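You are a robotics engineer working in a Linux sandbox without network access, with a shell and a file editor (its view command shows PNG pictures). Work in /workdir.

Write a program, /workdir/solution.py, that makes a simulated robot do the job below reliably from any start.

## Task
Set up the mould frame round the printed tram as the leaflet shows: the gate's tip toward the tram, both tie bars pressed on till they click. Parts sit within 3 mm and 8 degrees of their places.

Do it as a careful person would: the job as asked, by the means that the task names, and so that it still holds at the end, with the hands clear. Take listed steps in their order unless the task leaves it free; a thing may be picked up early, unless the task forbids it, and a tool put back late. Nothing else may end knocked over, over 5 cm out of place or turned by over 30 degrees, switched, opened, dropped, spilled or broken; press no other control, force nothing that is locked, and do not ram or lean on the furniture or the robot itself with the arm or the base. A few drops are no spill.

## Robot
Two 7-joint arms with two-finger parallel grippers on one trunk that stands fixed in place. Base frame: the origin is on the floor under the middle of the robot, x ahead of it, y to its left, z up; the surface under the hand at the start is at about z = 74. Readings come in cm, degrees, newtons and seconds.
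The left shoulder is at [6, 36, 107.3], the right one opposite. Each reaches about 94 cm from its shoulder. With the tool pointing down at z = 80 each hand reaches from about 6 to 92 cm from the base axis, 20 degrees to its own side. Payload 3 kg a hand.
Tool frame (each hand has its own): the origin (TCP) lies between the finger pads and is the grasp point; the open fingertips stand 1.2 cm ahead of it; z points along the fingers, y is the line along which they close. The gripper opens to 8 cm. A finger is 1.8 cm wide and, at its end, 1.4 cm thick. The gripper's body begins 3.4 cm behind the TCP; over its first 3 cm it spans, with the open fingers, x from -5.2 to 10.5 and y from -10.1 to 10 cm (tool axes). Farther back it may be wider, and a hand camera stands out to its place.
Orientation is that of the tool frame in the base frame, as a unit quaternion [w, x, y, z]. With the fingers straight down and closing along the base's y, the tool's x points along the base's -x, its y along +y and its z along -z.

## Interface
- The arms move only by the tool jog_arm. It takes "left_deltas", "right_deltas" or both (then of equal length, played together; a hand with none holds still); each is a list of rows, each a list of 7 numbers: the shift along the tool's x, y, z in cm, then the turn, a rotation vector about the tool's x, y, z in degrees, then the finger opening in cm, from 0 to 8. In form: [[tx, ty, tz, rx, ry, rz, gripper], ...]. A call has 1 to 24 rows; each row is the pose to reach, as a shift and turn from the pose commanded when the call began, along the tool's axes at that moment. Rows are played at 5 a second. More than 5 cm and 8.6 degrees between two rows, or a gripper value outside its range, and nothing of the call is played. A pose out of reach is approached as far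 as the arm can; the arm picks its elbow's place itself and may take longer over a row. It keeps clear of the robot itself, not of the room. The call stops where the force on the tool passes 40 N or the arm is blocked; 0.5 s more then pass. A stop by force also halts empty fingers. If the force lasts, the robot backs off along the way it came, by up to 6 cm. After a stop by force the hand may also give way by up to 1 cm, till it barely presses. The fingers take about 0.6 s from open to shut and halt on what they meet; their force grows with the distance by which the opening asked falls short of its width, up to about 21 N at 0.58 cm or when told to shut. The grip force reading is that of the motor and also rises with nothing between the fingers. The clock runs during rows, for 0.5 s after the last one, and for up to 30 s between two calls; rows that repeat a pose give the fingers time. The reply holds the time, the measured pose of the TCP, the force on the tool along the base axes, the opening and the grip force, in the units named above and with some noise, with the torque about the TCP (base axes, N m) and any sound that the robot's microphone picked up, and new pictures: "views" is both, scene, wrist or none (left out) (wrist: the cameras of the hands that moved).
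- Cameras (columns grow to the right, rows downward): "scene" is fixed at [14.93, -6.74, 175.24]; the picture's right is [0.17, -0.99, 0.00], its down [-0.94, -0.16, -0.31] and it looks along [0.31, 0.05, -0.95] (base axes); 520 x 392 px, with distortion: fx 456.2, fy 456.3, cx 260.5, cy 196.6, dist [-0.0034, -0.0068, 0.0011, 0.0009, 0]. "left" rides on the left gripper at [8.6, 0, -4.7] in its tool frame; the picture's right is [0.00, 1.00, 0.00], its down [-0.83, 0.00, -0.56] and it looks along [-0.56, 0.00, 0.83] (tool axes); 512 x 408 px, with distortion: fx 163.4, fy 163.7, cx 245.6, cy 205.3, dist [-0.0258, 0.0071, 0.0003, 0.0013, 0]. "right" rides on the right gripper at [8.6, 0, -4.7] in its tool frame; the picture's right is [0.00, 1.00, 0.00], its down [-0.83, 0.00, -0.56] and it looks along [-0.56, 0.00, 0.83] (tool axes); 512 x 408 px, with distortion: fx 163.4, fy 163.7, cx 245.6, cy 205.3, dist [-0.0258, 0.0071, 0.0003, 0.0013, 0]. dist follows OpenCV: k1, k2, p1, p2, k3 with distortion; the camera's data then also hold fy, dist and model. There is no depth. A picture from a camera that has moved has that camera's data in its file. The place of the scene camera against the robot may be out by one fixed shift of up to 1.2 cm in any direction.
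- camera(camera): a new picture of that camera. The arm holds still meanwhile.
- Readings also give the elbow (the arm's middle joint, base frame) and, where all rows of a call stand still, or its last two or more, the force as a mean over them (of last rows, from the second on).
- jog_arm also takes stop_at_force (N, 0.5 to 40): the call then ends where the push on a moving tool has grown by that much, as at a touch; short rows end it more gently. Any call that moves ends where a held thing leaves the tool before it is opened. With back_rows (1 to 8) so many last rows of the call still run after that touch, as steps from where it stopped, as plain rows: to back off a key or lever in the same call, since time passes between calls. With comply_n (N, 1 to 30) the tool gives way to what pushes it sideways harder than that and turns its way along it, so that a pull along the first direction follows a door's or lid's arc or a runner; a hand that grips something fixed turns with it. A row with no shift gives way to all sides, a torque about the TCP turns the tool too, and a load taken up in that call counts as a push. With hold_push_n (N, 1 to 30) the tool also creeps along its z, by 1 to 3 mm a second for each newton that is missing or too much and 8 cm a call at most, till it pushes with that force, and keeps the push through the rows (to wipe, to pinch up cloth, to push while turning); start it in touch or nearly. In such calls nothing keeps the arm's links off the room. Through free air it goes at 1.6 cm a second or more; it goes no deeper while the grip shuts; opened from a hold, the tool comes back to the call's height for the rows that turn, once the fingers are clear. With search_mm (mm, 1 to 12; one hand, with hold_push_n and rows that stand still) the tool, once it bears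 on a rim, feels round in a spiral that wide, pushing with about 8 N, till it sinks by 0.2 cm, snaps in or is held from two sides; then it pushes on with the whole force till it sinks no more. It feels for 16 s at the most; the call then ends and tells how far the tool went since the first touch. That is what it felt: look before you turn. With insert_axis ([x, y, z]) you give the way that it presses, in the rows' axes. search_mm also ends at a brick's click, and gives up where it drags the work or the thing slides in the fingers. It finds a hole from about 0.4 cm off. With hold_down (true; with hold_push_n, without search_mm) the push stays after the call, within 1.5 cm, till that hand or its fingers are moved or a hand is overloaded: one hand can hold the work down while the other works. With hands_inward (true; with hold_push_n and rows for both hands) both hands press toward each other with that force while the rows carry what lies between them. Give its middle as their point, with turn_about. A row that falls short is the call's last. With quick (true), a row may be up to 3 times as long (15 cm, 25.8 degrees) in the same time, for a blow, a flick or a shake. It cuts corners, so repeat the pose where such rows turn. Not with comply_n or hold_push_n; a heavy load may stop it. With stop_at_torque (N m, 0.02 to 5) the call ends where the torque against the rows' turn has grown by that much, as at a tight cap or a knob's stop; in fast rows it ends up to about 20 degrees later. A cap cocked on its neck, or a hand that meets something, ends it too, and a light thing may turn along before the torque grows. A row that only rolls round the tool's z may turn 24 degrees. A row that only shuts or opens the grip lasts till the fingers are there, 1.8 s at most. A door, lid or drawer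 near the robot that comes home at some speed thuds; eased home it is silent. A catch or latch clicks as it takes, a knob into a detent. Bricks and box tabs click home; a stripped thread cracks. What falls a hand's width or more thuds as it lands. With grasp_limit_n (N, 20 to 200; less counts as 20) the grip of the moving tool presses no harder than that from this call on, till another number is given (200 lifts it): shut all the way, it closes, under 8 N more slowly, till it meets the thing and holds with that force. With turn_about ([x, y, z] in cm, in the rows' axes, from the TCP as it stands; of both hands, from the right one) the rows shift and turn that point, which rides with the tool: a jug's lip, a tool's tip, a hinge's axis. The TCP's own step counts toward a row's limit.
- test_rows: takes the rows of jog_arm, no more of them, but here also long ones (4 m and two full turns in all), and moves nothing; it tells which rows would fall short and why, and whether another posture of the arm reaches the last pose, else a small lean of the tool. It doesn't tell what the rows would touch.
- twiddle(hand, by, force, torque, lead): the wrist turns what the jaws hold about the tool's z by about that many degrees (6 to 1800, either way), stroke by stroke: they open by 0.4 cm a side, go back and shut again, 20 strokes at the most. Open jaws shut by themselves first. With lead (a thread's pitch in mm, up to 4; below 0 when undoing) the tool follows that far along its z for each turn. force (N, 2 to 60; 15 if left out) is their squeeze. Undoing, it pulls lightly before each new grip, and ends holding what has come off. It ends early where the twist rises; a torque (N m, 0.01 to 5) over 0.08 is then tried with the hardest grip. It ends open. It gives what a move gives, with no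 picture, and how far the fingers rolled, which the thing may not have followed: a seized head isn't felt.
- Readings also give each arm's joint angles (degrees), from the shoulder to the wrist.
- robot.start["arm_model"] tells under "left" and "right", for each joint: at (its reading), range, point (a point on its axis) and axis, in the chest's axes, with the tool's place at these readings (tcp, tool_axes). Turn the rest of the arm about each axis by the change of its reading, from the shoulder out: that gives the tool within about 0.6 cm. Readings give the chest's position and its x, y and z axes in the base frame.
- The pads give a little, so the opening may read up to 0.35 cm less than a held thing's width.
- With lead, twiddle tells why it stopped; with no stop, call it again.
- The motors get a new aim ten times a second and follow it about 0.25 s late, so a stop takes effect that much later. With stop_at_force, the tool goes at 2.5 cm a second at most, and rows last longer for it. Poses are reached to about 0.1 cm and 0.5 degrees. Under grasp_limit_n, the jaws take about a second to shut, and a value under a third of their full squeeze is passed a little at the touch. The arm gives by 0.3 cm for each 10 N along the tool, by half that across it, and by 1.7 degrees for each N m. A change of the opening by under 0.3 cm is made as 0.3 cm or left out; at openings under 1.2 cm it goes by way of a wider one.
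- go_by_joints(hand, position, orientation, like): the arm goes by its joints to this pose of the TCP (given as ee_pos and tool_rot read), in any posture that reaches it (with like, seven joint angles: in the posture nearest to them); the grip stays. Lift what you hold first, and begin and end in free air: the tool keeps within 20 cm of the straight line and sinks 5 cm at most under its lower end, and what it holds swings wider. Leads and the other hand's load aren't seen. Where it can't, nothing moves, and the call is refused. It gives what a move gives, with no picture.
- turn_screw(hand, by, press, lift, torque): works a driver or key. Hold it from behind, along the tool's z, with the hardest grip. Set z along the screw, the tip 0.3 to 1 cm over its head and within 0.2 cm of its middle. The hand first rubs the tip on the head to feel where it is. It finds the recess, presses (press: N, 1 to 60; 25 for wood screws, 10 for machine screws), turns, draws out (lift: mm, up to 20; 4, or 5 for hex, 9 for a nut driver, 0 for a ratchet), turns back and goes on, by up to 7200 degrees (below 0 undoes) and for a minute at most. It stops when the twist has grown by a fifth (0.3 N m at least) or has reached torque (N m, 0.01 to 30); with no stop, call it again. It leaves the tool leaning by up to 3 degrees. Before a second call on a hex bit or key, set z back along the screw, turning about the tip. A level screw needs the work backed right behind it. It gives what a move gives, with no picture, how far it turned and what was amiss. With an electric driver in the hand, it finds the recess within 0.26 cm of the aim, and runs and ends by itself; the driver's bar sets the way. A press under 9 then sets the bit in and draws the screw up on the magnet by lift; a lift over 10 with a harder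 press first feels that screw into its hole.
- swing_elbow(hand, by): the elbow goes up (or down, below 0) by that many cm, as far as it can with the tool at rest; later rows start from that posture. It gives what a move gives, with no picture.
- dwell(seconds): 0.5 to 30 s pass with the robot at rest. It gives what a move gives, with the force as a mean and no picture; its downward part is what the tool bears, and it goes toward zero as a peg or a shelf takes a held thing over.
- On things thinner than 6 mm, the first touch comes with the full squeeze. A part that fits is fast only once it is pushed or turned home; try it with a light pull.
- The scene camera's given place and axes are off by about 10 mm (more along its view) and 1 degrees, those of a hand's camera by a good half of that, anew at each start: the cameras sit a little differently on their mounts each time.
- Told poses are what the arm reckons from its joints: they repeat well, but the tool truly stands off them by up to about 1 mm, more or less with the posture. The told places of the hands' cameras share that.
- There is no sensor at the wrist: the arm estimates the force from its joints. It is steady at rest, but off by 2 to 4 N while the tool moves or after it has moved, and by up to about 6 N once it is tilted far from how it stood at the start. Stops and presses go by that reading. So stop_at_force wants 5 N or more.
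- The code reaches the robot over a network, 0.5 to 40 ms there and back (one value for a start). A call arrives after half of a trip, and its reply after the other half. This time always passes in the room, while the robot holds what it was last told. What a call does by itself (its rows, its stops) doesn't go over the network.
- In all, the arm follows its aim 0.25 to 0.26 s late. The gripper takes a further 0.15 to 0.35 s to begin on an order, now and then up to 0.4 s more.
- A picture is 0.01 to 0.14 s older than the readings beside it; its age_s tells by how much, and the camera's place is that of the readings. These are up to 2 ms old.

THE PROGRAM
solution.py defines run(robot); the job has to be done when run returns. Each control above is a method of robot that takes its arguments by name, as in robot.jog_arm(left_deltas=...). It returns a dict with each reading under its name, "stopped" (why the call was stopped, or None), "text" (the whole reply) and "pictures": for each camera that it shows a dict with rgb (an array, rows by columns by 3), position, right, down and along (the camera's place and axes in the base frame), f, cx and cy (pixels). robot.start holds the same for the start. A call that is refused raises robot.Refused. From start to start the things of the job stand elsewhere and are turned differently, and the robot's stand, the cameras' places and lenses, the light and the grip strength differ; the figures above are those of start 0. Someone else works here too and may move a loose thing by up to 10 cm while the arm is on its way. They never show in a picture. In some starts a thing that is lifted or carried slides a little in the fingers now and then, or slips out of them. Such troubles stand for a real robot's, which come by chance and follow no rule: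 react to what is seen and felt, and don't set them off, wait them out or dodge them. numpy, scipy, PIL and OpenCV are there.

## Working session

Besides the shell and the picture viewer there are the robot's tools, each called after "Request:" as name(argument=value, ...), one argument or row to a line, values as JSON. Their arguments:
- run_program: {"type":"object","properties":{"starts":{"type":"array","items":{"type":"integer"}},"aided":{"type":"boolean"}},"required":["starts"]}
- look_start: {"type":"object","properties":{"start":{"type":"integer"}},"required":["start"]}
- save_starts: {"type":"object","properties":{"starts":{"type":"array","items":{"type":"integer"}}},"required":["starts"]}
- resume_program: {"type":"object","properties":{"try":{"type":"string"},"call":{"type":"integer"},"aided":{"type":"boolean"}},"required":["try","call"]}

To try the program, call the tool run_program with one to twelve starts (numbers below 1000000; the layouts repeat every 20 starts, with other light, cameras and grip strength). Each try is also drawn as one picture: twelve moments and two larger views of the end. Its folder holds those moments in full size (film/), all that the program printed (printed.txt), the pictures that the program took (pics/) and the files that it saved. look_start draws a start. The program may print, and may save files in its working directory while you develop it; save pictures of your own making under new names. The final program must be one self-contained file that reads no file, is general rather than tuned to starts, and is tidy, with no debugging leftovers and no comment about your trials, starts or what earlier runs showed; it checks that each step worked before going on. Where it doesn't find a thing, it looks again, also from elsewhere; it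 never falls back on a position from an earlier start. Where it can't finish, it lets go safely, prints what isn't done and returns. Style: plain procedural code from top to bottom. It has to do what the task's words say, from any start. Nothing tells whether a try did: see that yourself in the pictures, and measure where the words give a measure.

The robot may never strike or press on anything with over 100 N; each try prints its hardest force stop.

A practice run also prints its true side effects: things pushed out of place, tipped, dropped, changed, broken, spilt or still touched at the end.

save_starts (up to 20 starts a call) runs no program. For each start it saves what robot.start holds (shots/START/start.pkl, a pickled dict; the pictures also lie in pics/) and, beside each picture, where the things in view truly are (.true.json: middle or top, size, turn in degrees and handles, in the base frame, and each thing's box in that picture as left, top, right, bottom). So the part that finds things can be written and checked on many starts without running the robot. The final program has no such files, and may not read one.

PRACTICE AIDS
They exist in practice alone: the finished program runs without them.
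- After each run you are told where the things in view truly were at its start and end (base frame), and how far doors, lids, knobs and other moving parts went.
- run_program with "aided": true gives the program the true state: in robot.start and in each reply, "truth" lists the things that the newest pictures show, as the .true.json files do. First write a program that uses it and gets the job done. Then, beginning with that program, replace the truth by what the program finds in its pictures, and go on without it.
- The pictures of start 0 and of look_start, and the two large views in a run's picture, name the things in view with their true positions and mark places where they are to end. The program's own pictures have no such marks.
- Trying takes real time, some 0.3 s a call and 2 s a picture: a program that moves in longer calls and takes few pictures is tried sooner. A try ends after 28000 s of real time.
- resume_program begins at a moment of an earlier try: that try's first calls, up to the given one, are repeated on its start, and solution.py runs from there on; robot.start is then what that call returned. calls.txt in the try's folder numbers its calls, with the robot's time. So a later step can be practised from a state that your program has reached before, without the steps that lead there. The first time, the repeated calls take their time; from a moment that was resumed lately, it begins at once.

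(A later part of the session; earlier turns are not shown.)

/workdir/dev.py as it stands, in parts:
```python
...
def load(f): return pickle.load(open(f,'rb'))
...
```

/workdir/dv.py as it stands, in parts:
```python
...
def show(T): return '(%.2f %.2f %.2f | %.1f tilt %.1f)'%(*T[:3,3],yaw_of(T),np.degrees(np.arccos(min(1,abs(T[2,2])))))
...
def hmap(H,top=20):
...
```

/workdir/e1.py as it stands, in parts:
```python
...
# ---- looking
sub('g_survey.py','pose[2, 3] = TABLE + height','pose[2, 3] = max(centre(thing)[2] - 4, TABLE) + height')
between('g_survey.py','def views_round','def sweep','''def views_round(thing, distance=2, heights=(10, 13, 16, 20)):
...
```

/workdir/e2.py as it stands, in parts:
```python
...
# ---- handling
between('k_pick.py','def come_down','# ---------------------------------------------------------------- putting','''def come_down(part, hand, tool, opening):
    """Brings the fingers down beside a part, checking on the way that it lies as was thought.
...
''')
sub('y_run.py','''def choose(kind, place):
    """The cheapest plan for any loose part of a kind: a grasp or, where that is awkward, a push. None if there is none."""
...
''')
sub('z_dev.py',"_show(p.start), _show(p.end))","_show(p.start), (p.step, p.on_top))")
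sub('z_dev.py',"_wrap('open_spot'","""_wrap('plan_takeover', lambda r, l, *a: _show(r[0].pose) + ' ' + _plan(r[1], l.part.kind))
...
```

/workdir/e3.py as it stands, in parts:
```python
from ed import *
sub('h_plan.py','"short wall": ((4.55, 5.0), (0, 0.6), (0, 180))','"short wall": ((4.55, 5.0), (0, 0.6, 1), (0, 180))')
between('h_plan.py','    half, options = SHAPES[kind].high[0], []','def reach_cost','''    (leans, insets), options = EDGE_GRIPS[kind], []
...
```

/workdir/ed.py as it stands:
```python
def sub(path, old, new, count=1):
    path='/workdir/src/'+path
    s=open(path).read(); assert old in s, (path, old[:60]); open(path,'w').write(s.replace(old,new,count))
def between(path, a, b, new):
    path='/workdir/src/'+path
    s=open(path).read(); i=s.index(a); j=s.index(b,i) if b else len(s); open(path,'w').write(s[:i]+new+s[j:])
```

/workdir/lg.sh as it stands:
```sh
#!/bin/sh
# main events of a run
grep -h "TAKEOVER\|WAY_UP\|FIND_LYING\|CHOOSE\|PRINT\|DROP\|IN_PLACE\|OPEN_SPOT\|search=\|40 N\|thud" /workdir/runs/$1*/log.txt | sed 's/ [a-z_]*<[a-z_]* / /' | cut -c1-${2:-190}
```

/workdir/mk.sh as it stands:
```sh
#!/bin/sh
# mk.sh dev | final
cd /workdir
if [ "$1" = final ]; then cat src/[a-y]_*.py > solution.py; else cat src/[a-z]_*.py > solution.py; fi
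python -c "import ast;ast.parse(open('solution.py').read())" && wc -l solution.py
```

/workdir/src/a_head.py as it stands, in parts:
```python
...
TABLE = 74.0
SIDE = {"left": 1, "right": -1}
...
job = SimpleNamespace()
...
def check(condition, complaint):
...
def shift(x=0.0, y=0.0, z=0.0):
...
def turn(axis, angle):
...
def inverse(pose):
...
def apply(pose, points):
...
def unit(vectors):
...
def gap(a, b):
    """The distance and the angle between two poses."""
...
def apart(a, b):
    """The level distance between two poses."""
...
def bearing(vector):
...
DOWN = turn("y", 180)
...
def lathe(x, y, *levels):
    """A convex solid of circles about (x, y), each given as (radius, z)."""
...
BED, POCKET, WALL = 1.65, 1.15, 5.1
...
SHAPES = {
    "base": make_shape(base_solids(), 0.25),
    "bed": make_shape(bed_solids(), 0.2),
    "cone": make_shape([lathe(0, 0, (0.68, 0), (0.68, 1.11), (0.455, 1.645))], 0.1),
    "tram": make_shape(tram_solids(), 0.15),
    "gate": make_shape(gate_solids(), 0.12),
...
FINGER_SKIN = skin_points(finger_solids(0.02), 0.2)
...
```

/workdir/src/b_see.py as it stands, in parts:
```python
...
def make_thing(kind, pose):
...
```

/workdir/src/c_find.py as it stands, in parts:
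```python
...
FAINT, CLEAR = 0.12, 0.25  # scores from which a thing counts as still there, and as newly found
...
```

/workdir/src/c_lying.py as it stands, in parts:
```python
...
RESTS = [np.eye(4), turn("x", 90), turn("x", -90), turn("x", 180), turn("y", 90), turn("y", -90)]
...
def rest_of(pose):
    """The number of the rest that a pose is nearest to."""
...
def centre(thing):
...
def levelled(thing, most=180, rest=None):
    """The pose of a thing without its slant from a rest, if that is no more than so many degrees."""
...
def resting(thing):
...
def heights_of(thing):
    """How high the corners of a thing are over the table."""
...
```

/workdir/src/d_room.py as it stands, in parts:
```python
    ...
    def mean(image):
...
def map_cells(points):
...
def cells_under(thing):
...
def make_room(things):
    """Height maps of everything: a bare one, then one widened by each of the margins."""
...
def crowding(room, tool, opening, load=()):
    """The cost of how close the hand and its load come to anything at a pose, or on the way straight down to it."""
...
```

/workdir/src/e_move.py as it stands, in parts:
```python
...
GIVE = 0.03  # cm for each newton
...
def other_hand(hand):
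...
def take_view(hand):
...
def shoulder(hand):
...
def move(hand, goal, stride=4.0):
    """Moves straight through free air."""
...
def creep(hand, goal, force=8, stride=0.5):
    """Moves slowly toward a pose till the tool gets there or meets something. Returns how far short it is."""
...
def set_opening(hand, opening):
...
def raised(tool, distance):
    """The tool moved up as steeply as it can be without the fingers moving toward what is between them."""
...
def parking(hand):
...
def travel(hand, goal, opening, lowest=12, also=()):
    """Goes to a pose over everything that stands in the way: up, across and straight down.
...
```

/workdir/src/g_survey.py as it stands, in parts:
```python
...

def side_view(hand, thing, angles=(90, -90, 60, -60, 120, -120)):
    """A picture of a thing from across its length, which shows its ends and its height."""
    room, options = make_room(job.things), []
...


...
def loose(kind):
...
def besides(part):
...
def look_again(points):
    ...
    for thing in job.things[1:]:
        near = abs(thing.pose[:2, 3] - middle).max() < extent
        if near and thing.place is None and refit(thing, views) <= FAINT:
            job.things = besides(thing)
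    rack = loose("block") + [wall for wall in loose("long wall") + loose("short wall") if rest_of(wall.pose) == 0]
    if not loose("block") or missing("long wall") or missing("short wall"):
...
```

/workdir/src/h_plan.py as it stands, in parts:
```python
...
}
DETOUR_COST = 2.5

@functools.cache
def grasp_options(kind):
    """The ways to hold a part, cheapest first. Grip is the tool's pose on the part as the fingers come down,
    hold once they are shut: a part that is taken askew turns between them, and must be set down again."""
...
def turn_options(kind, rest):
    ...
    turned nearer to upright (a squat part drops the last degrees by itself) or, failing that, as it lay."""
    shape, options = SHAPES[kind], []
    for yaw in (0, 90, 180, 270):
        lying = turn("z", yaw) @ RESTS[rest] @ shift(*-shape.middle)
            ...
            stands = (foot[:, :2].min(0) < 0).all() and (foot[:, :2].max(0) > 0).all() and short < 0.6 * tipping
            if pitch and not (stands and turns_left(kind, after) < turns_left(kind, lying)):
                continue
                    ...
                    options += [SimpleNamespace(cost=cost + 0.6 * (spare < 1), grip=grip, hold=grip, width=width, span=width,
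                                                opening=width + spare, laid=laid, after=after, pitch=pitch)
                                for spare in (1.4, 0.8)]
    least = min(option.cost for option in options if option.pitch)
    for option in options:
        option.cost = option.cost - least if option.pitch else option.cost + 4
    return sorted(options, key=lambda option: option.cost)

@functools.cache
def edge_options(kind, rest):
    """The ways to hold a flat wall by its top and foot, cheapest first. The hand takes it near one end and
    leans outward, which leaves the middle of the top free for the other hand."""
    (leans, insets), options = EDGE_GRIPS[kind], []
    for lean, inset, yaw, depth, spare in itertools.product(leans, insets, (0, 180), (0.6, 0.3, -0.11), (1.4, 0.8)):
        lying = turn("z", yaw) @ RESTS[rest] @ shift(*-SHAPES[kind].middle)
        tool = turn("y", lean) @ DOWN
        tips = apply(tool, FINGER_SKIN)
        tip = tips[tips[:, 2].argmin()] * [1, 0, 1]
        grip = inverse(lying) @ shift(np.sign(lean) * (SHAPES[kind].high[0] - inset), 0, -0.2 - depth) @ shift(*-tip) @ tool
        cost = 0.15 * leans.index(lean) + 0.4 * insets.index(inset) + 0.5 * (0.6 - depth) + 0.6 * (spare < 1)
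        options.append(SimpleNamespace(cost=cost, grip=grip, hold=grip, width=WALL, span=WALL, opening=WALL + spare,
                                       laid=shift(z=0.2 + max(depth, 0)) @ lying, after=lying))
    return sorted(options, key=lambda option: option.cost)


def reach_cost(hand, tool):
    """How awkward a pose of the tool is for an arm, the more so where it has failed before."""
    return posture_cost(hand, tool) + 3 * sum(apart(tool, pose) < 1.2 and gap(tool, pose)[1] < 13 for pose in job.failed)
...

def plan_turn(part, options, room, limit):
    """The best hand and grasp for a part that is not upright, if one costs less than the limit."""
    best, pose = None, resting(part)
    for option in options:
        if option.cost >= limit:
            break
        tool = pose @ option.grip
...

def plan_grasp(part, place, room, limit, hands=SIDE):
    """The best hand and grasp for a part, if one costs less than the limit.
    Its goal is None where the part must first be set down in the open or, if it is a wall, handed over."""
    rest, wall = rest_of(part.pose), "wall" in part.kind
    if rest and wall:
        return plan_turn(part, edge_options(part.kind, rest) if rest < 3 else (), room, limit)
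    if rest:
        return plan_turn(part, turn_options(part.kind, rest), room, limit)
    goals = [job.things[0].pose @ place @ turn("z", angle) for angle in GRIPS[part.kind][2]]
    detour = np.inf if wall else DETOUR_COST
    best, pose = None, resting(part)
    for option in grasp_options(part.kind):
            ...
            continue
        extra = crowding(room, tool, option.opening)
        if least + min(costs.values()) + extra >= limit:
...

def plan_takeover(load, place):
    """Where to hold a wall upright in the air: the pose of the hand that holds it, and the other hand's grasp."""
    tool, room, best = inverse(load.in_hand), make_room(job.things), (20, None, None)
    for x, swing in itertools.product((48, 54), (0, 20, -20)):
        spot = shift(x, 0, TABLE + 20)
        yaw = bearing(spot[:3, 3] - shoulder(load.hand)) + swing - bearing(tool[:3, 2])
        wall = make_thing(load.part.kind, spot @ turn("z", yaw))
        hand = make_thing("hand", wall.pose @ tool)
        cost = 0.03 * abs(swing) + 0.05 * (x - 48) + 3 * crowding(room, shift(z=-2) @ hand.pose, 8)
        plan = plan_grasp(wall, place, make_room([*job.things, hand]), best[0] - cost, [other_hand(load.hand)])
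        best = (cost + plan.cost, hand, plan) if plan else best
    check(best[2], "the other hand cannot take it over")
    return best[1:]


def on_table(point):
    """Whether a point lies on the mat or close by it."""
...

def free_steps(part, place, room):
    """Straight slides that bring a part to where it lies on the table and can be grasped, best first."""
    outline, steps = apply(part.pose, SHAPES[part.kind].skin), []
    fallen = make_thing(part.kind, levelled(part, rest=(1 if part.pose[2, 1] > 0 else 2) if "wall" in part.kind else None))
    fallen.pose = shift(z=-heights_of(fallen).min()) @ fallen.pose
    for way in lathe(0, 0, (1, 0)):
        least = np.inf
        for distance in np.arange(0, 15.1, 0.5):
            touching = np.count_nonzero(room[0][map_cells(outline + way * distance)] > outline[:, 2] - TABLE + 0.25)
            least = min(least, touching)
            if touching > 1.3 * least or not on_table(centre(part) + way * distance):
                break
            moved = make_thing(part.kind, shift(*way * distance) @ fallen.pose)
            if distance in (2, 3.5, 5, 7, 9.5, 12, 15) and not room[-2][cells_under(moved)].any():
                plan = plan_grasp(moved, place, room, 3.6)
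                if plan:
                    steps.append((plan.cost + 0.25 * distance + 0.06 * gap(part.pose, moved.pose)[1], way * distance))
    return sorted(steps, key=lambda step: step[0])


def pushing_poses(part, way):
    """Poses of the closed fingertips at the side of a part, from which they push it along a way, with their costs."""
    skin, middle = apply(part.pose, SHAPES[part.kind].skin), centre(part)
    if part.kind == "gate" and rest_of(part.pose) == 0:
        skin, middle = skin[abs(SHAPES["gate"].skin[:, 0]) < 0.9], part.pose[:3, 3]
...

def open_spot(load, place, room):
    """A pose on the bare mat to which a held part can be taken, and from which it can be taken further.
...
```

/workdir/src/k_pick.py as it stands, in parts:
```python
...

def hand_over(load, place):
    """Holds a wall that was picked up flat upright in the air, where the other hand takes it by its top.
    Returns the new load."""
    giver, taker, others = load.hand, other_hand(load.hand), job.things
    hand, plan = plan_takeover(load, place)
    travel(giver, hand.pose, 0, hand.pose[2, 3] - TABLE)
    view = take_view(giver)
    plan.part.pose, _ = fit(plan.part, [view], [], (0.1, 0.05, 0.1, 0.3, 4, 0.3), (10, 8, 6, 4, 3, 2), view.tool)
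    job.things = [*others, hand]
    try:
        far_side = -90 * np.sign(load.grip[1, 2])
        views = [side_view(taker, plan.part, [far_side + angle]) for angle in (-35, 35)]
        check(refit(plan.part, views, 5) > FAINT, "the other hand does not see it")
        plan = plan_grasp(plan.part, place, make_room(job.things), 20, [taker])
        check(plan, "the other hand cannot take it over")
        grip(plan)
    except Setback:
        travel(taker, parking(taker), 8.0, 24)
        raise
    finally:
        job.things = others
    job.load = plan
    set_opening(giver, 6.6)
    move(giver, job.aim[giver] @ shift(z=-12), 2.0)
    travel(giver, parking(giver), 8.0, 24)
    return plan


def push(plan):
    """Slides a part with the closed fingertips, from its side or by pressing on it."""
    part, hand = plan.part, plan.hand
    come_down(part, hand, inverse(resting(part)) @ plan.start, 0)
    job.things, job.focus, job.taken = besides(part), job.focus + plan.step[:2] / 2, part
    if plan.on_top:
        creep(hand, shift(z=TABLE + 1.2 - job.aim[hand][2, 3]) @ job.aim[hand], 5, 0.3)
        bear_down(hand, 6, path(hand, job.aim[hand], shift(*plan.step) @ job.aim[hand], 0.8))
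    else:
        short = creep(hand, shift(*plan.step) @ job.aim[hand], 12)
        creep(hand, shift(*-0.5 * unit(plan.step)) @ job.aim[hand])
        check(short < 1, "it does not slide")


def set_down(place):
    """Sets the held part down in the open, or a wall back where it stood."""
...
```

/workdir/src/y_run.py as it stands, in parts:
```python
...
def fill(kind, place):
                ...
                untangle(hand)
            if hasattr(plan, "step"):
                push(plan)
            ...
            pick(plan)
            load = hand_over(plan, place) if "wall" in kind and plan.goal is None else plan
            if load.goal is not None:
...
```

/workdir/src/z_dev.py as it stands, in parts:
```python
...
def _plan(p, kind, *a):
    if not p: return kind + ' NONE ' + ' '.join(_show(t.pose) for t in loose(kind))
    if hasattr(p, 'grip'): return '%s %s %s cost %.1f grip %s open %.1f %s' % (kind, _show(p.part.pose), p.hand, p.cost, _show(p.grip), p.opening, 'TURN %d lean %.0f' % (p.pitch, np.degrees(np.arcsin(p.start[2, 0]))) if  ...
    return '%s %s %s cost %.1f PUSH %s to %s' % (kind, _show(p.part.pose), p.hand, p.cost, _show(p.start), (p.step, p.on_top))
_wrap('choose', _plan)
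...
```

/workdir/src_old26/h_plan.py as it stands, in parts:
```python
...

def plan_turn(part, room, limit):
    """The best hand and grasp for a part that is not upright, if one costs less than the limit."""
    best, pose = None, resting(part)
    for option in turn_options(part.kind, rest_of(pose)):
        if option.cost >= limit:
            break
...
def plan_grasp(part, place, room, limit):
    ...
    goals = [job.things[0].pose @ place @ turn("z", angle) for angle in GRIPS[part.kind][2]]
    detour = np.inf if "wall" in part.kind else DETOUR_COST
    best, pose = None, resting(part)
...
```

```bash
cd /workdir; cat > e4.py <<'E'
from ed import *
sub('h_plan.py','''    best, pose = None, resting(part)
    for option in options:
''','''    best, pose = None, resting(part)
    pose = shift(z=max(-heights_of(make_thing(part.kind, pose)).min(), 0)) @ pose
    for option in options:
''')
sub('h_plan.py','''def plan_grasp(part, place, room, limit, hands=SIDE):
    """The best hand and grasp for a part, if one costs less than the limit.
''','''def plan_grasp(part, place, room, limit, holder=None):
    """The best hand and grasp for a part, which may be in a holder's hand, if one costs less than the limit.
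''')
sub('h_plan.py','''    detour = np.inf if wall else DETOUR_COST
''','''    hands, room_at_part = ([other_hand(holder.hand)], make_room([holder])) if holder else (SIDE, room)
    detour = np.inf if wall else DETOUR_COST
''')
sub('h_plan.py','extra = crowding(room, tool, option.opening)','extra = crowding(room_at_part, tool, option.opening)')
between('h_plan.py','def plan_takeover','def on_table','''def plan_takeover(load, place):
    """Where to hold a wall upright in the air: the hand that holds it, as an obstacle, and the other hand's grasp."""
    tool, room, best = inverse(load.in_hand), make_room(job.things), (20, None, None)
    for x, swing in itertools.product((48, 54), (0, 20, -20)):
        spot = shift(x, 0, TABLE + 20)
        yaw = bearing(spot[:3, 3] - shoulder(load.hand)) + swing - bearing(tool[:3, 2])
        wall = make_thing(load.part.kind, spot @ turn("z", yaw))
        holder = SimpleNamespace(kind="hand", hand=load.hand, pose=wall.pose @ tool)
        cost = 0.03 * abs(swing) + 0.05 * (x - 48) + 3 * crowding(room, shift(z=-2) @ holder.pose, 8)
        plan = plan_grasp(wall, place, room, best[0] - cost, holder)
        best = (cost + plan.cost, holder, plan) if plan else best
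    check(best[2], "the other hand cannot take it over")
    return best[1:]


''')
between('h_plan.py','def pushing_poses','def open_spot','''def closed_fingers(yaw, lean, height):
    """The pose of the tool with the tips of its closed fingers at a height over the table."""
    tool = turn("z", yaw) @ turn("y", lean) @ DOWN
    return shift(z=TABLE + height - apply(tool, FINGER_SKIN)[:, 2].min()) @ tool


def pushing_poses(part, way):
    """Poses of the closed fingers at the side of a part, from which they push it along a way, with their costs."""
    skin, middle = apply(part.pose, SHAPES[part.kind].skin), centre(part)
    if part.kind == "gate" and rest_of(part.pose) == 0:
        skin, middle = skin[abs(SHAPES["gate"].skin[:, 0]) < 0.9], part.pose[:3, 3]
    faces = ConvexHull(skin[:, :2] - middle[:2]).equations
    face = faces[np.argmax(faces[:, :2] @ way[:2] / faces[:, 2])]
    inward, slant = np.r_[-face[:2], 0], -face[:2] @ way[:2]
    contact = middle + way * face[2] / slant
    distances = np.hypot(*(skin - contact)[:, :2].T)
    low, top = np.percentile(skin[distances < distances.min() + 0.5, 2] - TABLE, (0, 100))
    for lean, yaw in itertools.product((0, 15, -15, 30, 45), range(0, 360, 15)) if slant > 0.8 else ():
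        tool = closed_fingers(bearing(inward) + yaw, lean, max(low, 0) + min(0.4, 0.3 * (top - low)))
        tips = apply(tool, FINGER_SKIN)
        tips = tips[tips[:, 2] < TABLE + top + 0.1]
        leading = tips[tips @ inward > (tips @ inward).max() - 0.04].mean(0)
        cost = 8 * (1 - slant) + 0.05 * abs(lean) + 0.5 * (yaw % 90 > 0) + 3 * max(leading[2] - TABLE - low - 0.8, 0)
        yield cost, shift(*(contact - leading - 0.35 * inward)[:2]) @ tool, 0


def dragging_poses(wall):
    """Poses of the closed fingers just over a lying wall, where it is near the table, with their costs
    and how far the fingers may have to go down to press on it."""
    end, top = SHAPES[wall.kind].high[0] - 1.3, heights_of(wall).max()
    for x, z, yaw, lean in itertools.product((0, end, -end), (WALL / 2, 1.1, WALL - 1.1), range(0, 360, 30), (0, 20, 35)):
        point = apply(wall.pose, np.array([x, 0, z]))
        if abs(wall.pose[2, 1]) > 0.75 and point[2] < TABLE + 1.1:
            cost = 0.5 + 0.1 * np.linalg.norm(point - centre(wall)) + point[2] - TABLE + 0.03 * lean
            yield cost, shift(*point[:2]) @ closed_fingers(yaw, lean, top + 0.3), top


def plan_push(part, place, room, limit):
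    """The best way to slide a part with the closed fingers to where it can be grasped."""
    best, beside_part = SimpleNamespace(cost=limit, hand=None), make_room([part])
    drags = list(dragging_poses(part)) if "wall" in part.kind else []
    for step_cost, step in free_steps(part, place, room):
        for cost, start, drop in [*pushing_poses(part, unit(step)), *drags] if step_cost < best.cost else ():
            if cost + step_cost >= best.cost:
                continue
            slide = step + 0.35 * unit(step)
            poses = [shift(*slide * share) @ shift(z=-drop) @ start for share in (1, 0, 0.5, 0.25, 0.75, 0.1, 0.4, 0.6, 0.9)]
            posture, hand = min((max(reach_cost(hand, start), posture_cost(hand, poses[0])), hand) for hand in SIDE)
            cost, tight = cost + step_cost + posture, 0
            for pose in poses:
                if cost + tight < best.cost:
                    tight = max(tight, crowding(room, pose, 0))
            if cost + tight < best.cost and crowding(beside_part, start, 0) < np.inf:
                best = SimpleNamespace(cost=cost + tight, part=part, hand=hand, start=start, slide=slide, drop=drop)
    return best if best.hand else None


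''')
between('k_pick.py','def hand_over','def set_down','''def hand_over(load, place):
    """Holds a wall that was picked up flat upright in the air, where the other hand takes it by its top.
    Returns the new load."""
    giver, taker, others = load.hand, other_hand(load.hand), job.things
    holder, plan = plan_takeover(load, place)
    wall = plan.part
    travel(giver, holder.pose, 0, holder.pose[2, 3] - TABLE)
    view = take_view(giver)
    wall.pose, _ = fit(wall, [view], [], (0.1, 0.05, 0.1, 0.3, 4, 0.3), (10, 8, 6, 4, 3, 2), view.tool)
    job.things = [*others, holder]
    try:
        far_side = -90 * np.sign(load.grip[1, 2])
        views = [side_view(taker, wall, [far_side + angle, far_side, angle]) for angle in (-35, 35)]
        check(refit(wall, views, 5) > FAINT, "the other hand does not see it")
        plan = plan_grasp(wall, place, make_room(others), 20, holder)
        check(plan, "the other hand cannot take it over")
        grip(plan)
    except Setback:
        travel(taker, parking(taker), 8.0, 24)
        raise
    finally:
        job.things = others
    job.load = plan
    set_opening(giver, 6.6)
    move(giver, job.aim[giver] @ shift(z=-12), 2.0)
    travel(giver, parking(giver), 8.0, 24)
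    return plan


def push(plan):
    """Slides a part with the closed fingers, from its side or by pressing on it."""
    part, hand = plan.part, plan.hand
    come_down(part, hand, inverse(resting(part)) @ plan.start, 0)
    job.things, job.focus, job.taken = besides(part), job.focus + plan.slide[:2] / 2, part
    if plan.drop:
        creep(hand, shift(z=-plan.drop - 0.2) @ job.aim[hand], 5, 0.3)
        jog(hand, [shift(z=-7 * GIVE) @ job.aim[hand]] * 2)
    short = creep(hand, shift(*plan.slide) @ job.aim[hand], 12)
    creep(hand, shift(*-0.5 * unit(plan.slide) * (not plan.drop)) @ raised(job.aim[hand], 0.5))
    check(short < 1, "it does not slide")


''')
sub('k_pick.py','[far_side + angle, far_side, angle]','[far_side + angle, far_side]')
sub('g_survey.py','''def side_view(hand, thing, angles=(90, -90, 60, -60, 120, -120)):
    """A picture of a thing from across its length, which shows its ends and its height."""''','''def side_view(hand, thing, angles=(90, -90, 60, -60, 120, -120)):
    """A picture of a thing from across its length, which shows its ends and its height."""''')
sub('k_pick.py','[far_side + angle, far_side]','(far_side + angle, -far_side + angle) if 0 else [far_side + angle]') if 0 else None
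sub('k_pick.py','''        far_side = -90 * np.sign(load.grip[1, 2])
        views = [side_view(taker, wall, [far_side + angle, far_side]) for angle in (-35, 35)]
''','''        far_side = -90 * np.sign(load.grip[1, 2])
        views = [side_view(taker, wall, far_side + way * np.array([30, 55, 80])) for way in (-1, 1)]
''')
sub('g_survey.py','''        near = abs(thing.pose[:2, 3] - middle).max() < extent
        if near and thing.place is None and refit(thing, views) <= FAINT:
            job.things = besides(thing)
''','''        near, before = abs(thing.pose[:2, 3] - middle).max() < extent, thing.pose
        if near and thing.place is None and refit(thing, views) <= FAINT:
            job.things = besides(thing)
        elif apart(before, thing.pose) < 0.3:
            thing.pose = before
''')
sub('y_run.py','hasattr(plan, "step")','hasattr(plan, "slide")')
sub('z_dev.py',"(p.step, p.on_top))","(p.slide, p.drop))")
E
python e4.py; grep -n "far_side" src/k_pick.py; cat > t38.py <<'E'
from t37 import *
for c in (127,169,213,344):
    at(c); part=loose('long wall')[0]; place=PLACES['long wall'][1]; t=time.time()
    p=choose('long wall',place); print(show(part.pose),p and (p.hand,p.cost,show(p.start),getattr(p,'slide',0),getattr(p,'drop',0)),time.time()-t)
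p.in_hand=inverse(p.grip); job.things=besides(part); h,q=plan_takeover(p,place); print(q.cost)
E
python t38.py
```

```text
68:        far_side = -90 * np.sign(load.grip[1, 2])
69:        views = [side_view(taker, wall, far_side + way * np.array([30, 55, 80])) for way in (-1, 1)]
(58.25 14.88 74.28 | 89.1 tilt 90.0) ('left', np.float64(4.384083971277544), '(60.80 14.84 76.21 | -150.0 tilt 20.0)', array([2.35, 0.  , 0.  ]), np.float64(0.47613687076473354)) 2.648491144180298
(59.41 14.72 74.27 | -89.1 tilt 90.0) ('left', np.float64(5.6042997032242985), '(61.96 14.76 76.20 | -150.0 tilt 20.0)', array([ 1.18, -2.04,  0.  ]), np.float64(0.46770392681351325)) 2.9367361068725586
(59.50 14.56 74.28 | 90.9 tilt 90.0) None 2.86572265625
(60.69 15.23 74.27 | 90.8 tilt 90.0) ('left', np.float64(1.6090550599108393), '(63.18 19.70 75.61 | -89.2 tilt 20.0)', 0, 0) 0.08891129493713379
1.4360714525728966
```

```bash
cd /workdir; cat > t38.py <<'E'
from t37 import *
at(213); part=loose('long wall')[0]; place=PLACES['long wall'][1]; room=make_room(besides(part))
print([(round(c,1),s) for c,s in free_steps(part,place,room)])
for dx,dy in ((1,0),(2,0),(3,0),(1.5,-5),(2,-9),(4,-9)):
    m=make_thing(part.kind,shift(dx,dy)@part.pose); p=plan_grasp(m,place,room,20); print(dx,dy,p and p.cost,on_table(centre(m)),room[-2][cells_under(m)].any())
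print(on_table(centre(part)),centre(part))
cv2.imwrite('v/a.png',np.maximum(hmap(room[1]),(job.mat*90).astype(np.uint8)[::-1,::-1,None])[200:800,250:1050,::-1])
E
python t38.py
```

```text
[]
1 0 2.6024025068585557 True False
2 0 8.118840967367415 True False
3 0 None True False
1.5 -5 None True False
2 -9 7.221903866446555 True False
4 -9 None True False
True [62.05 14.6  74.28]
```

```bash
cd /workdir; cat > e5.py <<'E'
from ed import *
s=open('/workdir/src/h_plan.py').read()
i=s.index('@functools.cache\ndef edge_options'); j=s.index('def reach_cost')
s=s[:i]+s[j:]
open('/workdir/src/h_plan.py','w').write(s)
sub('h_plan.py','''@functools.cache
def turn_options(kind, rest):
''','''def edge_options(kind, rest):
    """The ways to hold a flat wall by its top and foot so that it can be handed over: the hand takes it
    near one end and leans outward, which leaves the middle of the top free for the other hand."""
    leans, insets = EDGE_GRIPS[kind]
    for lean, inset, yaw, depth, spare in itertools.product(leans, insets, (0, 180), (0.6, 0.3, -0.11), (1.4, 0.8)):
        lying = turn("z", yaw) @ RESTS[rest] @ shift(*-SHAPES[kind].middle)
        tool = turn("y", lean) @ DOWN
        tips = apply(tool, FINGER_SKIN)
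        x, _, z = tips[tips[:, 2].argmin()]
        grip = inverse(lying) @ shift(np.sign(lean) * (SHAPES[kind].high[0] - inset) - x, 0, -0.2 - depth - z) @ tool
        cost = 0.15 * leans.index(lean) + 0.4 * insets.index(inset) + 0.5 * (0.6 - depth) + 0.6 * (spare < 1)
        yield SimpleNamespace(cost=cost, grip=grip, hold=grip, width=WALL, span=WALL, opening=WALL + spare,
                              laid=shift(z=0.2 + max(depth, 0)) @ lying, after=lying, direct=True)


@functools.cache
def turn_options(kind, rest):
''')
sub('h_plan.py','''    shape, options = SHAPES[kind], []
    for yaw in (0, 90, 180, 270):''','''    shape, wall, options = SHAPES[kind], "wall" in kind, []
    for yaw in (0, 90, 180, 270):''')
sub('h_plan.py','if pitch and not (stands and turns_left','if pitch and (wall or not stands or turns_left')
sub('h_plan.py','turns_left(kind, after) < turns_left(kind, lying)):','turns_left(kind, after) >= turns_left(kind, lying)):')
sub('h_plan.py','''opening=width + spare, laid=laid, after=after, pitch=pitch)''','''opening=width + spare, laid=laid, after=after, pitch=pitch, direct=False)''')
sub('h_plan.py','''    least = min(option.cost for option in options if option.pitch)
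    for option in options:
        option.cost = option.cost - least if option.pitch else option.cost + 4
''','''    least = min(option.cost for option in options if option.pitch or wall)
    for option in options:
        option.cost += (0 if option.pitch else 3.5 if wall else 5) - least
    options += edge_options(kind, rest) if wall and rest < 3 else []
''')
sub('h_plan.py','def plan_turn(part, options, room, limit):','def plan_turn(part, room, limit):')
sub('h_plan.py','''    for option in options:
        if option.cost >= limit:''','''    for option in turn_options(part.kind, rest_of(pose)):
        if option.cost >= limit:''')
sub('h_plan.py','''    rest, wall = rest_of(part.pose), "wall" in part.kind
    if rest and wall:
        return plan_turn(part, edge_options(part.kind, rest) if rest < 3 else (), room, limit)
    if rest:
        return plan_turn(part, turn_options(part.kind, rest), room, limit)
''','''    if rest_of(part.pose):
        return plan_turn(part, room, limit)
''')
sub('h_plan.py','detour = np.inf if wall else DETOUR_COST','detour = np.inf if "wall" in part.kind else DETOUR_COST')
between('h_plan.py','def free_steps','def closed_fingers','''def free_steps(part, place, room):
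    """Straight slides that bring a part to where it lies on the table and can be grasped, best first."""
    outline, free = apply(part.pose, SHAPES[part.kind].skin), []
    fallen = make_thing(part.kind, levelled(part, rest=(1 if part.pose[2, 1] > 0 else 2) if "wall" in part.kind else None))
    fallen.pose = shift(z=-heights_of(fallen).min()) @ fallen.pose
    for way in lathe(0, 0, (1, 0)):
        least = np.inf
        for distance in np.arange(0, 22.1, 0.5):
            touching = np.count_nonzero(room[0][map_cells(outline + way * distance)] > outline[:, 2] - TABLE + 0.25)
            least = min(least, touching)
            if touching > 1.3 * least or not on_table(centre(part) + way * distance):
                break
            free += [way * distance] * (distance in (1, 2, 3.5, 5, 7, 9.5, 12, 15, 18, 22))
    steps, bound = [], 14
    for step in sorted(free, key=np.linalg.norm):
        moved = make_thing(part.kind, shift(*step) @ fallen.pose)
        cost = 0.25 * np.linalg.norm(step) + 0.06 * gap(part.pose, moved.pose)[1]
        if not room[-2][cells_under(moved)].any() and (plan := plan_grasp(moved, place, room, min(bound - cost, 6))):
            steps.append((cost + plan.cost, step))
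            bound = min(bound, cost + plan.cost + 5)
    return sorted(steps, key=lambda step: step[0])


''')
sub('h_plan.py','cost = 0.5 + 0.1 * np.linalg.norm(point','cost = 1.5 + 0.1 * np.linalg.norm(point')
sub('y_run.py','if "wall" in kind and plan.goal is None else plan','if "wall" in kind and plan.goal is None and plan.direct else plan')
E
python e5.py; cat > t38.py <<'E'
from t37 import *
for c in (127,169,213,344):
    at(c); part=loose('long wall')[0]; place=PLACES['long wall'][1]; t=time.time()
    p=choose('long wall',place); print(show(part.pose),p and (p.hand,p.cost,show(p.start),getattr(p,'slide',0),getattr(p,'drop',0),getattr(p,'direct',None)),time.time()-t)
for k in ('long wall','short wall'):
    for r in range(1,6): o=turn_options(k,r); print(k,r,len(o),[ (round(x.cost,1),x.width) for x in o if not x.direct][:3], max(x.width for x in o))
E
python t38.py
```

```text
(58.25 14.88 74.28 | 89.1 tilt 90.0) ('left', np.float64(5.384083971277544), '(60.80 14.84 76.21 | -150.0 tilt 20.0)', array([2.35, 0.  , 0.  ]), np.float64(0.47613687076473354), None) 5.132782936096191
(59.41 14.72 74.27 | -89.1 tilt 90.0) ('left', np.float64(5.201440621520908), '(61.87 20.24 75.97 | 60.0 tilt 0.0)', array([1.3 , 0.35, 0.  ]), np.float64(0.46770392681351325), None) 6.722895860671997
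(59.50 14.56 74.28 | 90.9 tilt 90.0) ('left', np.float64(5.006892203115763), '(61.96 20.08 75.98 | 60.0 tilt 0.0)', array([1.17, 0.67, 0.  ]), np.float64(0.4763631475140073), None) 6.928255081176758
(60.69 15.23 74.27 | 90.8 tilt 90.0) ('left', np.float64(1.6090550599108393), '(63.18 19.70 75.61 | -89.2 tilt 20.0)', 0, 0, True) 0.09881901741027832
long wall 1 320 [(np.float64(3.5), np.float64(5.1)), (np.float64(3.5), np.float64(5.100000000000001)), (np.float64(3.6), np.float64(5.1))] 5.100000000000001
long wall 2 320 [(np.float64(3.5), np.float64(5.1)), (np.float64(3.5), np.float64(5.100000000000001)), (np.float64(3.6), np.float64(5.1))] 5.100000000000001
long wall 3 328 [(np.float64(3.5), np.float64(0.4000000000000007)), (np.float64(3.5), np.float64(0.40000000000000235)), (np.float64(3.6), np.float64(0.4000000000000007))] 0.40000000000000235
long wall 4 672 [(np.float64(3.5), np.float64(0.4)), (np.float64(3.5), np.float64(0.4000000000000007)), (np.float64(3.5), np.float64(0.4))] 5.100000000000003
long wall 5 672 [(np.float64(3.5), np.float64(0.4)), (np.float64(3.5), np.float64(0.4000000000000007)), (np.float64(3.5), np.float64(0.4))] 5.100000000000003
short wall 1 420 [(np.float64(3.5), np.float64(5.1)), (np.float64(3.5), np.float64(5.1)), (np.float64(3.5), np.float64(5.360000000000001))] 5.360000000000001
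short wall 2 420 [(np.float64(3.5), np.float64(5.1)), (np.float64(3.5), np.float64(5.1)), (np.float64(3.5), np.float64(5.360000000000001))] 5.360000000000001
short wall 3 652 [(np.float64(3.5), np.float64(0.4000000000000007)), (np.float64(3.5), np.float64(0.40000000000000135)), (np.float64(3.5), np.float64(0.4000000000000007))] 5.36
short wall 4 652 [(np.float64(3.5), np.float64(0.4)), (np.float64(3.5), np.float64(0.4000000000000007)), (np.float64(3.5), np.float64(0.4))] 5.100000000000001
short wall 5 652 [(np.float64(3.5), np.float64(0.4)), (np.float64(3.5), np.float64(0.4000000000000007)), (np.float64(3.5), np.float64(0.4))] 5.100000000000001
```

```bash
cd /workdir; cat > e6.py <<'E'
from ed import *
sub('h_plan.py','''    shape, wall, options = SHAPES[kind], "wall" in kind, []
''','''    shape, wall, options = SHAPES[kind], "wall" in kind, []
    if wall and rest > 2:  # a wall on its end or its top is pushed over instead
        return options
''')
sub('h_plan.py','edge_options(kind, rest) if wall and rest < 3 else []','edge_options(kind, rest) if wall else []')
sub('z_dev.py',"'RELAY' if p.goal is None else ''","('EDGE' if 'wall' in kind else 'RELAY') if p.goal is None else ''")
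E
python e6.py; cat > dw.sh <<'E'
#!/bin/sh
cd /workdir; ./mk.sh dev; cat hooks/drop.py >> solution.py; echo "$1" >> solution.py
E
chmod +x dw.sh; ./dw.sh "_SKIP=('bed','cone','tram','gate','tie bar'); _DROP={'long wall':2,'short wall':2}"
```

```text
1992 solution.py
```

Request:
run_program(
  starts=[20,21],
  aided=true,
)

```text
start 20: the program ran to its end; ended at 521 s after 314 calls; force stops 0; side effects: none; picture: runs/027_start20/film.png
truly, at the start (base frame, cm): parting bed middle [66.2, -24.2, 75.1], turned -96.0 degrees; printed tram middle [60.8, 2.5, 75.1], turned 73.0 degrees; pouring gate middle [67.8, -6.8, 74.9], turned 36.0 degrees; locating cone middle [58.8, -12.8, 74.8], turned -63.0 degrees; locating cone middle [40.1, -16.6, 74.8], turned 0.0 degrees; locating cone middle [48.1, -21.7, 74.8], turned -35.0 degrees; long mould wall middle [47.7, 20.3, 77.3], turned -62.0 degrees; long mould wall middle [43.6, 18.2, 77.3], turned -62.0 degrees; short mould wall middle [39.5, 16.0, 77.3], turned -62.0 degrees; short mould wall middle [35.5, 13.9, 77.3], turned -62.0 degrees; tie bar middle [66.0, 24.0, 74.6], turned -35.0 degrees; tie bar middle [41.5, -10.3, 74.6], turned -24.0 degrees; green plug middle [55.2, 40.7, 74.7], turned -90.0 degrees; green plug middle [55.2, 47.3, 74.7], turned -90.0 degrees; filter housing middle [61.8, -41.5, 76.0], turned -95.0 degrees; dust filter middle [51.8, -35.5, 75.0], turned 90.0 degrees
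truly, at the end (base frame, cm): parting bed middle [66.2, -24.2, 75.1], turned -96.0 degrees; printed tram middle [60.8, 2.5, 75.1], turned 73.0 degrees; pouring gate middle [67.8, -6.8, 74.9], turned 36.0 degrees; locating cone middle [58.8, -12.8, 74.8], turned -63.0 degrees; locating cone middle [40.1, -16.6, 74.8], turned 0.0 degrees; locating cone middle [48.1, -21.7, 74.8], turned -35.0 degrees; long mould wall middle [55.9, 0.0, 77.7], turned -90.0 degrees; long mould wall middle [49.7, 0.0, 77.7], turned -90.0 degrees; short mould wall middle [52.8, 7.3, 77.7], turned -180.0 degrees; short mould wall middle [52.8, -7.2, 77.7], turned 180.0 degrees; tie bar middle [66.0, 24.0, 74.6], turned -35.0 degrees; tie bar middle [41.5, -10.3, 74.6], turned -24.0 degrees; yellow lead middle [43.6, 59.0, 74.3]; red lead middle [43.5, 74.0, 74.3]; filter chassis middle [51.8, -57.0, 75.0], turned -90.0 degrees; green lead middle [43.6, 44.0, 74.3]
long wall: it slipped out of the fingers
long wall: it slipped out of the fingers
short wall: it slipped out of the fingers
short wall: it slipped out of the fingers
The mould frame is set up.

start 21: the program crashed; ended at 722 s after 452 calls; force stops 0; side effects: mould wall3 is still touched; picture: runs/027_start21/film.png
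truly, at the start (base frame, cm): parting bed middle [39.7, 8.8, 75.1], turned 15.0 degrees; printed tram middle [58.5, -16.5, 75.1], turned -91.0 degrees; pouring gate middle [39.1, -14.6, 74.9], turned -40.0 degrees; locating cone middle [69.2, -2.9, 74.8], turned -120.0 degrees; locating cone middle [54.3, -18.5, 74.8], turned -7.0 degrees; locating cone middle [42.0, -3.9, 74.8], turned 21.0 degrees; long mould wall middle [61.4, 26.8, 77.3], turned -123.0 degrees; long mould wall middle [57.6, 29.3, 77.3], turned -123.0 degrees; short mould wall middle [53.7, 31.8, 77.3], turned -123.0 degrees; short mould wall middle [49.8, 34.3, 77.3], turned -123.0 degrees; tie bar middle [40.2, 20.6, 74.6], turned 126.0 degrees; tie bar middle [58.9, -7.0, 74.6], turned 166.0 degrees; dust filter middle [51.8, -25.5, 75.0], turned 90.0 degrees; filter housing middle [61.8, -31.5, 76.0], turned -95.0 degrees; slotted block middle [55.6, 30.6, 74.9], turned -123.0 degrees; filter fan middle [44.8, -32.0, 75.0], turned -78.0 degrees
truly, at the end (base frame, cm): parting bed middle [39.7, 8.8, 75.1], turned 15.0 degrees; printed tram middle [62.9, -19.9, 75.1], turned -109.0 degrees; locating cone middle [69.2, -2.9, 74.8], turned -120.0 degrees; locating cone middle [54.3, -18.5, 74.8], turned -7.0 degrees; locating cone middle [42.0, -3.9, 74.8], turned 21.0 degrees; long mould wall middle [56.0, 10.0, 77.7], turned -90.0 degrees; long mould wall middle [49.7, 10.0, 77.7], turned -90.0 degrees; short mould wall middle [52.8, 2.7, 77.7], turned -180.0 degrees; short mould wall middle [47.9, -0.2, 96.3], turned 173.0 degrees; tie bar middle [40.2, 20.6, 74.6], turned 126.0 degrees; tie bar middle [59.0, -7.1, 74.6], turned 166.0 degrees; dust filter middle [51.8, -25.5, 75.0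], turned 90.0 degrees; filter fan middle [44.8, -32.0, 75.0], turned -78.0 degrees; slotted block middle [55.6, 30.6, 74.9], turned -123.0 degrees; filter housing middle [61.8, -31.5, 76.0], turned -95.0 degrees; mould leaflet middle [82.4, 16.3, 87.3], turned -91.0 degrees
long wall: it slipped out of the fingers
long wall: it slipped out of the fingers
short wall: it slipped out of the fingers
short wall: the arm fell short of its aim
short wall: the arm fell short of its aim
Traceback (most recent call last):
  File "solution.py", line 1987, in run
    _run(_Robot(robot))
    ~~~~^^^^^^^^^^^^^^^
  File "solution.py", line 1882, in run
    while steps and fill(*steps[0]):
                    ~~~~^^^^^^^^^^^
  File "solution.py", line 2031, in fill
    return kind in _SKIP or _fill2(kind, place)
                            ~~~~~~^^^^^^^^^^^^^
  File "solution.py", line 2023, in fill
    ok = _fill1(kind, place)
  File "solution.py", line 2020, in fill
    return _fill(kind, place)
  File "solution.py", line 1843, in fill
    load = hand_over(plan, place) if "wall" in kind and plan.goal is None and plan.direct else plan
           ~~~~~~~~~^^^^^^^^^^^^^
  File "solution.py", line 1644, in hand_over
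    views = [side_view(taker, wall, far_side + way * np.array([30, 55, 80])) for way in (-1, 1)]
             ~~~~~~~~~^^^^^^^^^^^^^^^^^^^^^^^^^^^^^^^^^^^^^^^^^^^^^^^^^^^^^^
  File "solution.py", line 1070, in side_view
    return view_from(hand, pose)
  File "solution.py", line 1056, in view_from
    return take_view(hand)
  File "solution.py", line 889, in take_view
    view = make_view(hand, picture, tool_pose(hand), float(reading(hand, "grip_width")))
  File "solution.py", line 1911, in make_view
    _pk.dump((hand, p, tool, opening, [(t.kind, t.pose, t.place) for t in job.things]), open('view%03d.pkl' % v.n, 'wb'))
                                                        ^^^^^^^
AttributeError: 'types.SimpleNamespace' object has no attribute 'place'
```

```bash
cd /workdir; python - <<'E'
from ed import *
sub('h_plan.py','holder = SimpleNamespace(kind="hand", hand=load.hand, pose=wall.pose @ tool)','holder = SimpleNamespace(**vars(make_thing("hand", wall.pose @ tool)), hand=load.hand)')
E
./lg.sh 027_start20 200; echo; ./lg.sh 027_start21 200; grep -B4 "fell short" runs/027_start21/log.txt | cut -c1-250
```

```text
#54 CHOOSE long wall (47.66 20.42 74.80|117.8 t0.0) left cost 0.6 grip (0.00 0.00 4.55|-0.0 t0.0) open 1.8  
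#80 DROP long wall (55.93 -0.14 84.85|90.0 t0.5)
#80 PRINT long wall: it slipped out of the fingers
#96 FIND_LYING L0 v32+4 long wall (55.92 0.03 77.82) rest0 tilt 0 s0.94 TRUE [56.0, 0.0, 77.7] tilt 0 5s
#96 CHOOSE long wall (55.92 0.03 75.27|-90.0 t0.0) left cost 1.1 grip (0.00 0.00 4.55|180.0 t0.0) open 1.8  
#130 IN_PLACE long wall True 
#130 CHOOSE long wall (43.59 18.26 74.80|117.8 t0.0) left cost 0.6 grip (0.00 0.00 4.55|-0.0 t0.0) open 1.8  
#141 DROP long wall (49.71 -0.04 87.67|90.1 t0.1)
#141 PRINT long wall: it slipped out of the fingers
#160 FIND_LYING L1 v48+4 long wall (49.68 1.32 80.81) rest0 tilt 30 s0.79 TRUE [49.6, 1.3, 80.7] tilt 30 5s
#160 CHOOSE long wall (49.66 2.60 78.60|89.7 t30.2) left cost 0.6 grip (0.00 0.00 4.55|-0.0 t0.0) open 1.8  
#192 IN_PLACE long wall True 
#192 CHOOSE short wall (35.48 13.88 74.80|117.8 t0.0) right cost 1.4 grip (0.00 0.00 4.55|180.0 t0.0) open 1.8  
#207 DROP short wall (52.80 -7.16 87.82|179.9 t0.3)
#207 PRINT short wall: it slipped out of the fingers
#224 FIND_LYING L2 v65+4 short wall (52.74 -7.11 77.81) rest0 tilt 0 s0.92 TRUE [52.8, -7.2, 77.7] tilt 0 4s
#224 CHOOSE short wall (52.74 -7.11 75.26|0.3 t0.0) right cost 2.3 grip (0.00 0.00 4.55|180.0 t0.0) open 1.8  
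#252 IN_PLACE short wall True 
#252 CHOOSE short wall (39.50 16.10 74.80|117.7 t0.0) left cost 1.4 grip (0.00 0.00 4.55|-0.0 t10.0) open 1.8  
#266 DROP short wall (52.79 7.21 87.60|179.9 t9.6)
#266 PRINT short wall: it slipped out of the fingers
#282 FIND_LYING L3 v81+4 short wall (52.90 7.25 77.78) rest0 tilt 0 s0.97 TRUE [52.8, 7.3, 77.7] tilt 0 4s
#282 CHOOSE short wall (52.90 7.25 75.23|-0.2 t0.0) left cost 2.1 grip (0.00 0.00 4.55|-0.0 t10.0) open 1.8  
#304 jog l hold_p=10 search=2.5 (52.69 7.30 79.93|-179.3 t9.6) miss [-0.05  0.05 -5.48] F [ 0.7 -5.6 -0.2] w0.37  ['the left tool went since the first touch: [-0.05, 0.04, 0.06]']
#310 IN_PLACE short wall True 
#314 PRINT The mould frame is set up.

#54 CHOOSE long wall (61.35 26.91 74.80|57.3 t0.0) left cost 0.7 grip (0.00 0.00 4.55|-0.0 t0.0) open 1.8  
#74 DROP long wall (55.97 10.14 84.78|90.3 t0.2)
#74 PRINT long wall: it slipped out of the fingers
#90 FIND_LYING L0 v32+4 long wall (55.88 10.10 77.85) rest0 tilt 0 s0.84 TRUE [55.9, 10.0, 77.7] tilt 0 4s
#90 CHOOSE long wall (55.88 10.10 75.30|-90.0 t0.0) left cost 1.1 grip (0.00 0.00 4.55|180.0 t0.0) open 1.8  
#119 IN_PLACE long wall True 
#119 CHOOSE long wall (57.48 29.40 74.80|57.3 t0.0) left cost 0.7 grip (0.00 0.00 4.55|-0.0 t0.0) open 1.8  
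#140 DROP long wall (49.71 10.07 84.73|90.2 t0.4)
#140 PRINT long wall: it slipped out of the fingers
#156 FIND_LYING L1 v50+4 long wall (49.60 10.01 77.83) rest0 tilt 0 s0.88 TRUE [49.7, 10.0, 77.7] tilt 0 5s
#156 CHOOSE long wall (49.60 10.01 75.28|-89.9 t0.0) left cost 1.1 grip (0.00 0.00 4.55|180.0 t0.0) open 1.8  
#185 IN_PLACE long wall True 
#185 CHOOSE short wall (49.73 34.42 74.80|57.5 t0.0) left cost 1.4 grip (0.00 0.00 4.55|180.0 t0.0) open 1.8  
#196 DROP short wall (52.78 2.79 88.01|-179.8 t0.3)
#196 PRINT short wall: it slipped out of the fingers
#213 FIND_LYING L2 v66+4 short wall (55.98 -8.42 75.03) rest2 tilt 83 s0.79 TRUE [56.0, -8.5, 75.1] tilt 97 3s
#229 RIGHT_WAY_UP FLIP up [-0.25  0.96 -0.12] from 8 views 
#229 CHOOSE short wall (53.62 31.93 74.80|57.6 t0.0) left cost 1.4 grip (0.00 0.00 4.55|180.0 t0.0) open 1.8  
#262 IN_PLACE short wall True 
#262 CHOOSE short wall (56.60 -10.87 75.34|-164.1 t83.1) right cost 3.9 grip (-0.00 1.16 0.61|155.8 t90.0) open 6.8 TURN 0 lean 7 
#274 OPEN_SPOT (45.73 -13.21 74.20|150.0 t90.0) 
#295 FIND_LYING L3 v86+4 tram (62.86 -19.87 75.12) rest0 tilt 0 s0.87 TRUE [62.9, -19.9, 75.1] tilt 0 3s
#304 FIND_LYING L4 v90+4 short wall (47.01 -11.01 74.23) rest1 tilt 90 s0.82 TRUE [47.0, -11.0, 74.2] tilt 90 3s
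#320 RIGHT_WAY_UP  up [0.51 0.86 0.  ] from 8 views 
#320 CHOOSE short wall (45.72 -13.21 74.23|149.6 t90.0) right cost 0.5 grip (2.29 1.39 2.55|135.0 t90.0) open 6.5 EDGE 
#333 PLAN_TAKEOVER (45.56 -1.13 96.55|-49.4 t90.0) short wall (48.00 0.00 94.00|175.4 t0.0) left cost 2.9 grip (-0.60 0.00 4.55|180.0 t0.0) open 1.8  
#337 PRINT short wall: the arm fell short of its aim
#337 OPEN_SPOT (42.45 -11.00 74.20|90.0 t90.0) 
#359 FIND_LYING L5 v104+4 short wall (45.02 -10.99 74.24) rest1 tilt 90 s0.80 TRUE [45.0, -11.0, 74.2] tilt 90 3s
#375 RIGHT_WAY_UP  up [ 1. -0.  0.] from 8 views 
#375 CHOOSE short wall (42.47 -10.99 74.24|89.9 t90.0) right cost 0.4 grip (2.29 1.39 2.55|135.0 t90.0) open 6.5 EDGE 
#388 PLAN_TAKEOVER (45.54 -1.13 96.55|-49.4 t90.0) short wall (48.00 0.00 94.00|175.6 t0.0) left cost 2.9 grip (-0.60 0.00 4.55|180.0 t0.0) open 1.8  
#392 PRINT short wall: the arm fell short of its aim
#392 OPEN_SPOT (50.27 -8.79 74.20|-30.0 t90.0) 
#415 FIND_LYING L6 v118+4 short wall (49.05 -10.92 74.23) rest1 tilt 90 s0.80 TRUE [49.1, -11.0, 74.2] tilt 90 3s
#431 RIGHT_WAY_UP  up [-0.49 -0.87  0.  ] from 8 views 
#431 CHOOSE short wall (50.31 -8.70 74.23|-29.5 t90.0) right cost 0.6 grip (2.29 1.39 2.55|135.0 t90.0) open 6.5 EDGE 
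#444 PLAN_TAKEOVER (45.55 -1.16 96.55|-49.4 t90.0) short wall (48.00 0.00 94.00|175.5 t0.0) left cost 2.9 grip (-0.60 0.00 4.55|180.0 t0.0) open 1.8  
#334 move<travel jog r  (45.08 -9.93 96.57|-30.4 t44.8) miss [ 0.08 -0.07  0.02] F [-0.5 -1.7 -0.3] w4.95  
#335 move<travel jog r  (45.47 -3.16 96.52|-50.7 t69.3) miss [-0.09 -2.03 -0.03] F [0.6 0.  1.4] w4.95  ['right hand out of reach, approached as far as the arm can: row 12 (row 12: joint 5 at its end (1 is at the shoulder); short by 0.3 cm and 3.0 de
#336 move<travel jog r  (45.45 -3.10 96.64|-50.8 t69.3) miss [-0.11 -1.97  0.09] F [ 0.2 -1.   0.6] w4.95  ['right hand out of reach, approached as far as the arm can: row 1 (row 1: joint 5 at its end (1 is at the shoulder); short by 0.4 cm and 6.0 d
#337 move<travel jog r  (45.36 -3.02 96.61|-50.8 t69.8) miss [-0.2  -1.89  0.06] F [-0.1  0.1  1.1] w4.95  ['right hand out of reach, approached as far as the arm can: row 1 (row 1: joint 5 at its end (1 is at the shoulder); short by 0.4 cm and 6.0 d
#337 fill<fill PRINT short wall: the arm fell short of its aim
--
#389 move<travel jog r  (44.87 -8.68 96.55|-90.3 t45.0) miss [-0.12 -0.08  0.  ] F [-0.4  0.5  0.8] w4.98  
#390 move<travel jog r  (45.28 -1.90 96.60|-58.1 t79.9) miss [-0.26 -0.77  0.05] F [0.  1.  0.3] w4.98  ['right hand out of reach, approached as far as the arm can: row 17 (row 17: joint 5 at its end (1 is at the shoulder); short by 0.4 cm and 8.0 de
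#391 move<travel jog r  (45.17 -1.72 96.56|-58.0 t80.4) miss [-0.37 -0.59  0.01] F [0.4 0.  1. ] w4.98  ['right hand out of reach, approached as far as the arm can: row 1 (row 1: joint 5 at its end (1 is at the shoulder); short by 0.2 cm and 4.0 degr
#392 move<travel jog r  (45.13 -1.39 96.44|-56.0 t83.7) miss [-0.41 -0.26 -0.11] F [-0.7  1.3  0.6] w4.98  ['right hand out of reach, approached as far as the arm can: row 2 (row 2: joint 5, 7 at its end (1 is at the shoulder); short by 0.3 cm and 5.
#392 fill<fill PRINT short wall: the arm fell short of its aim
```

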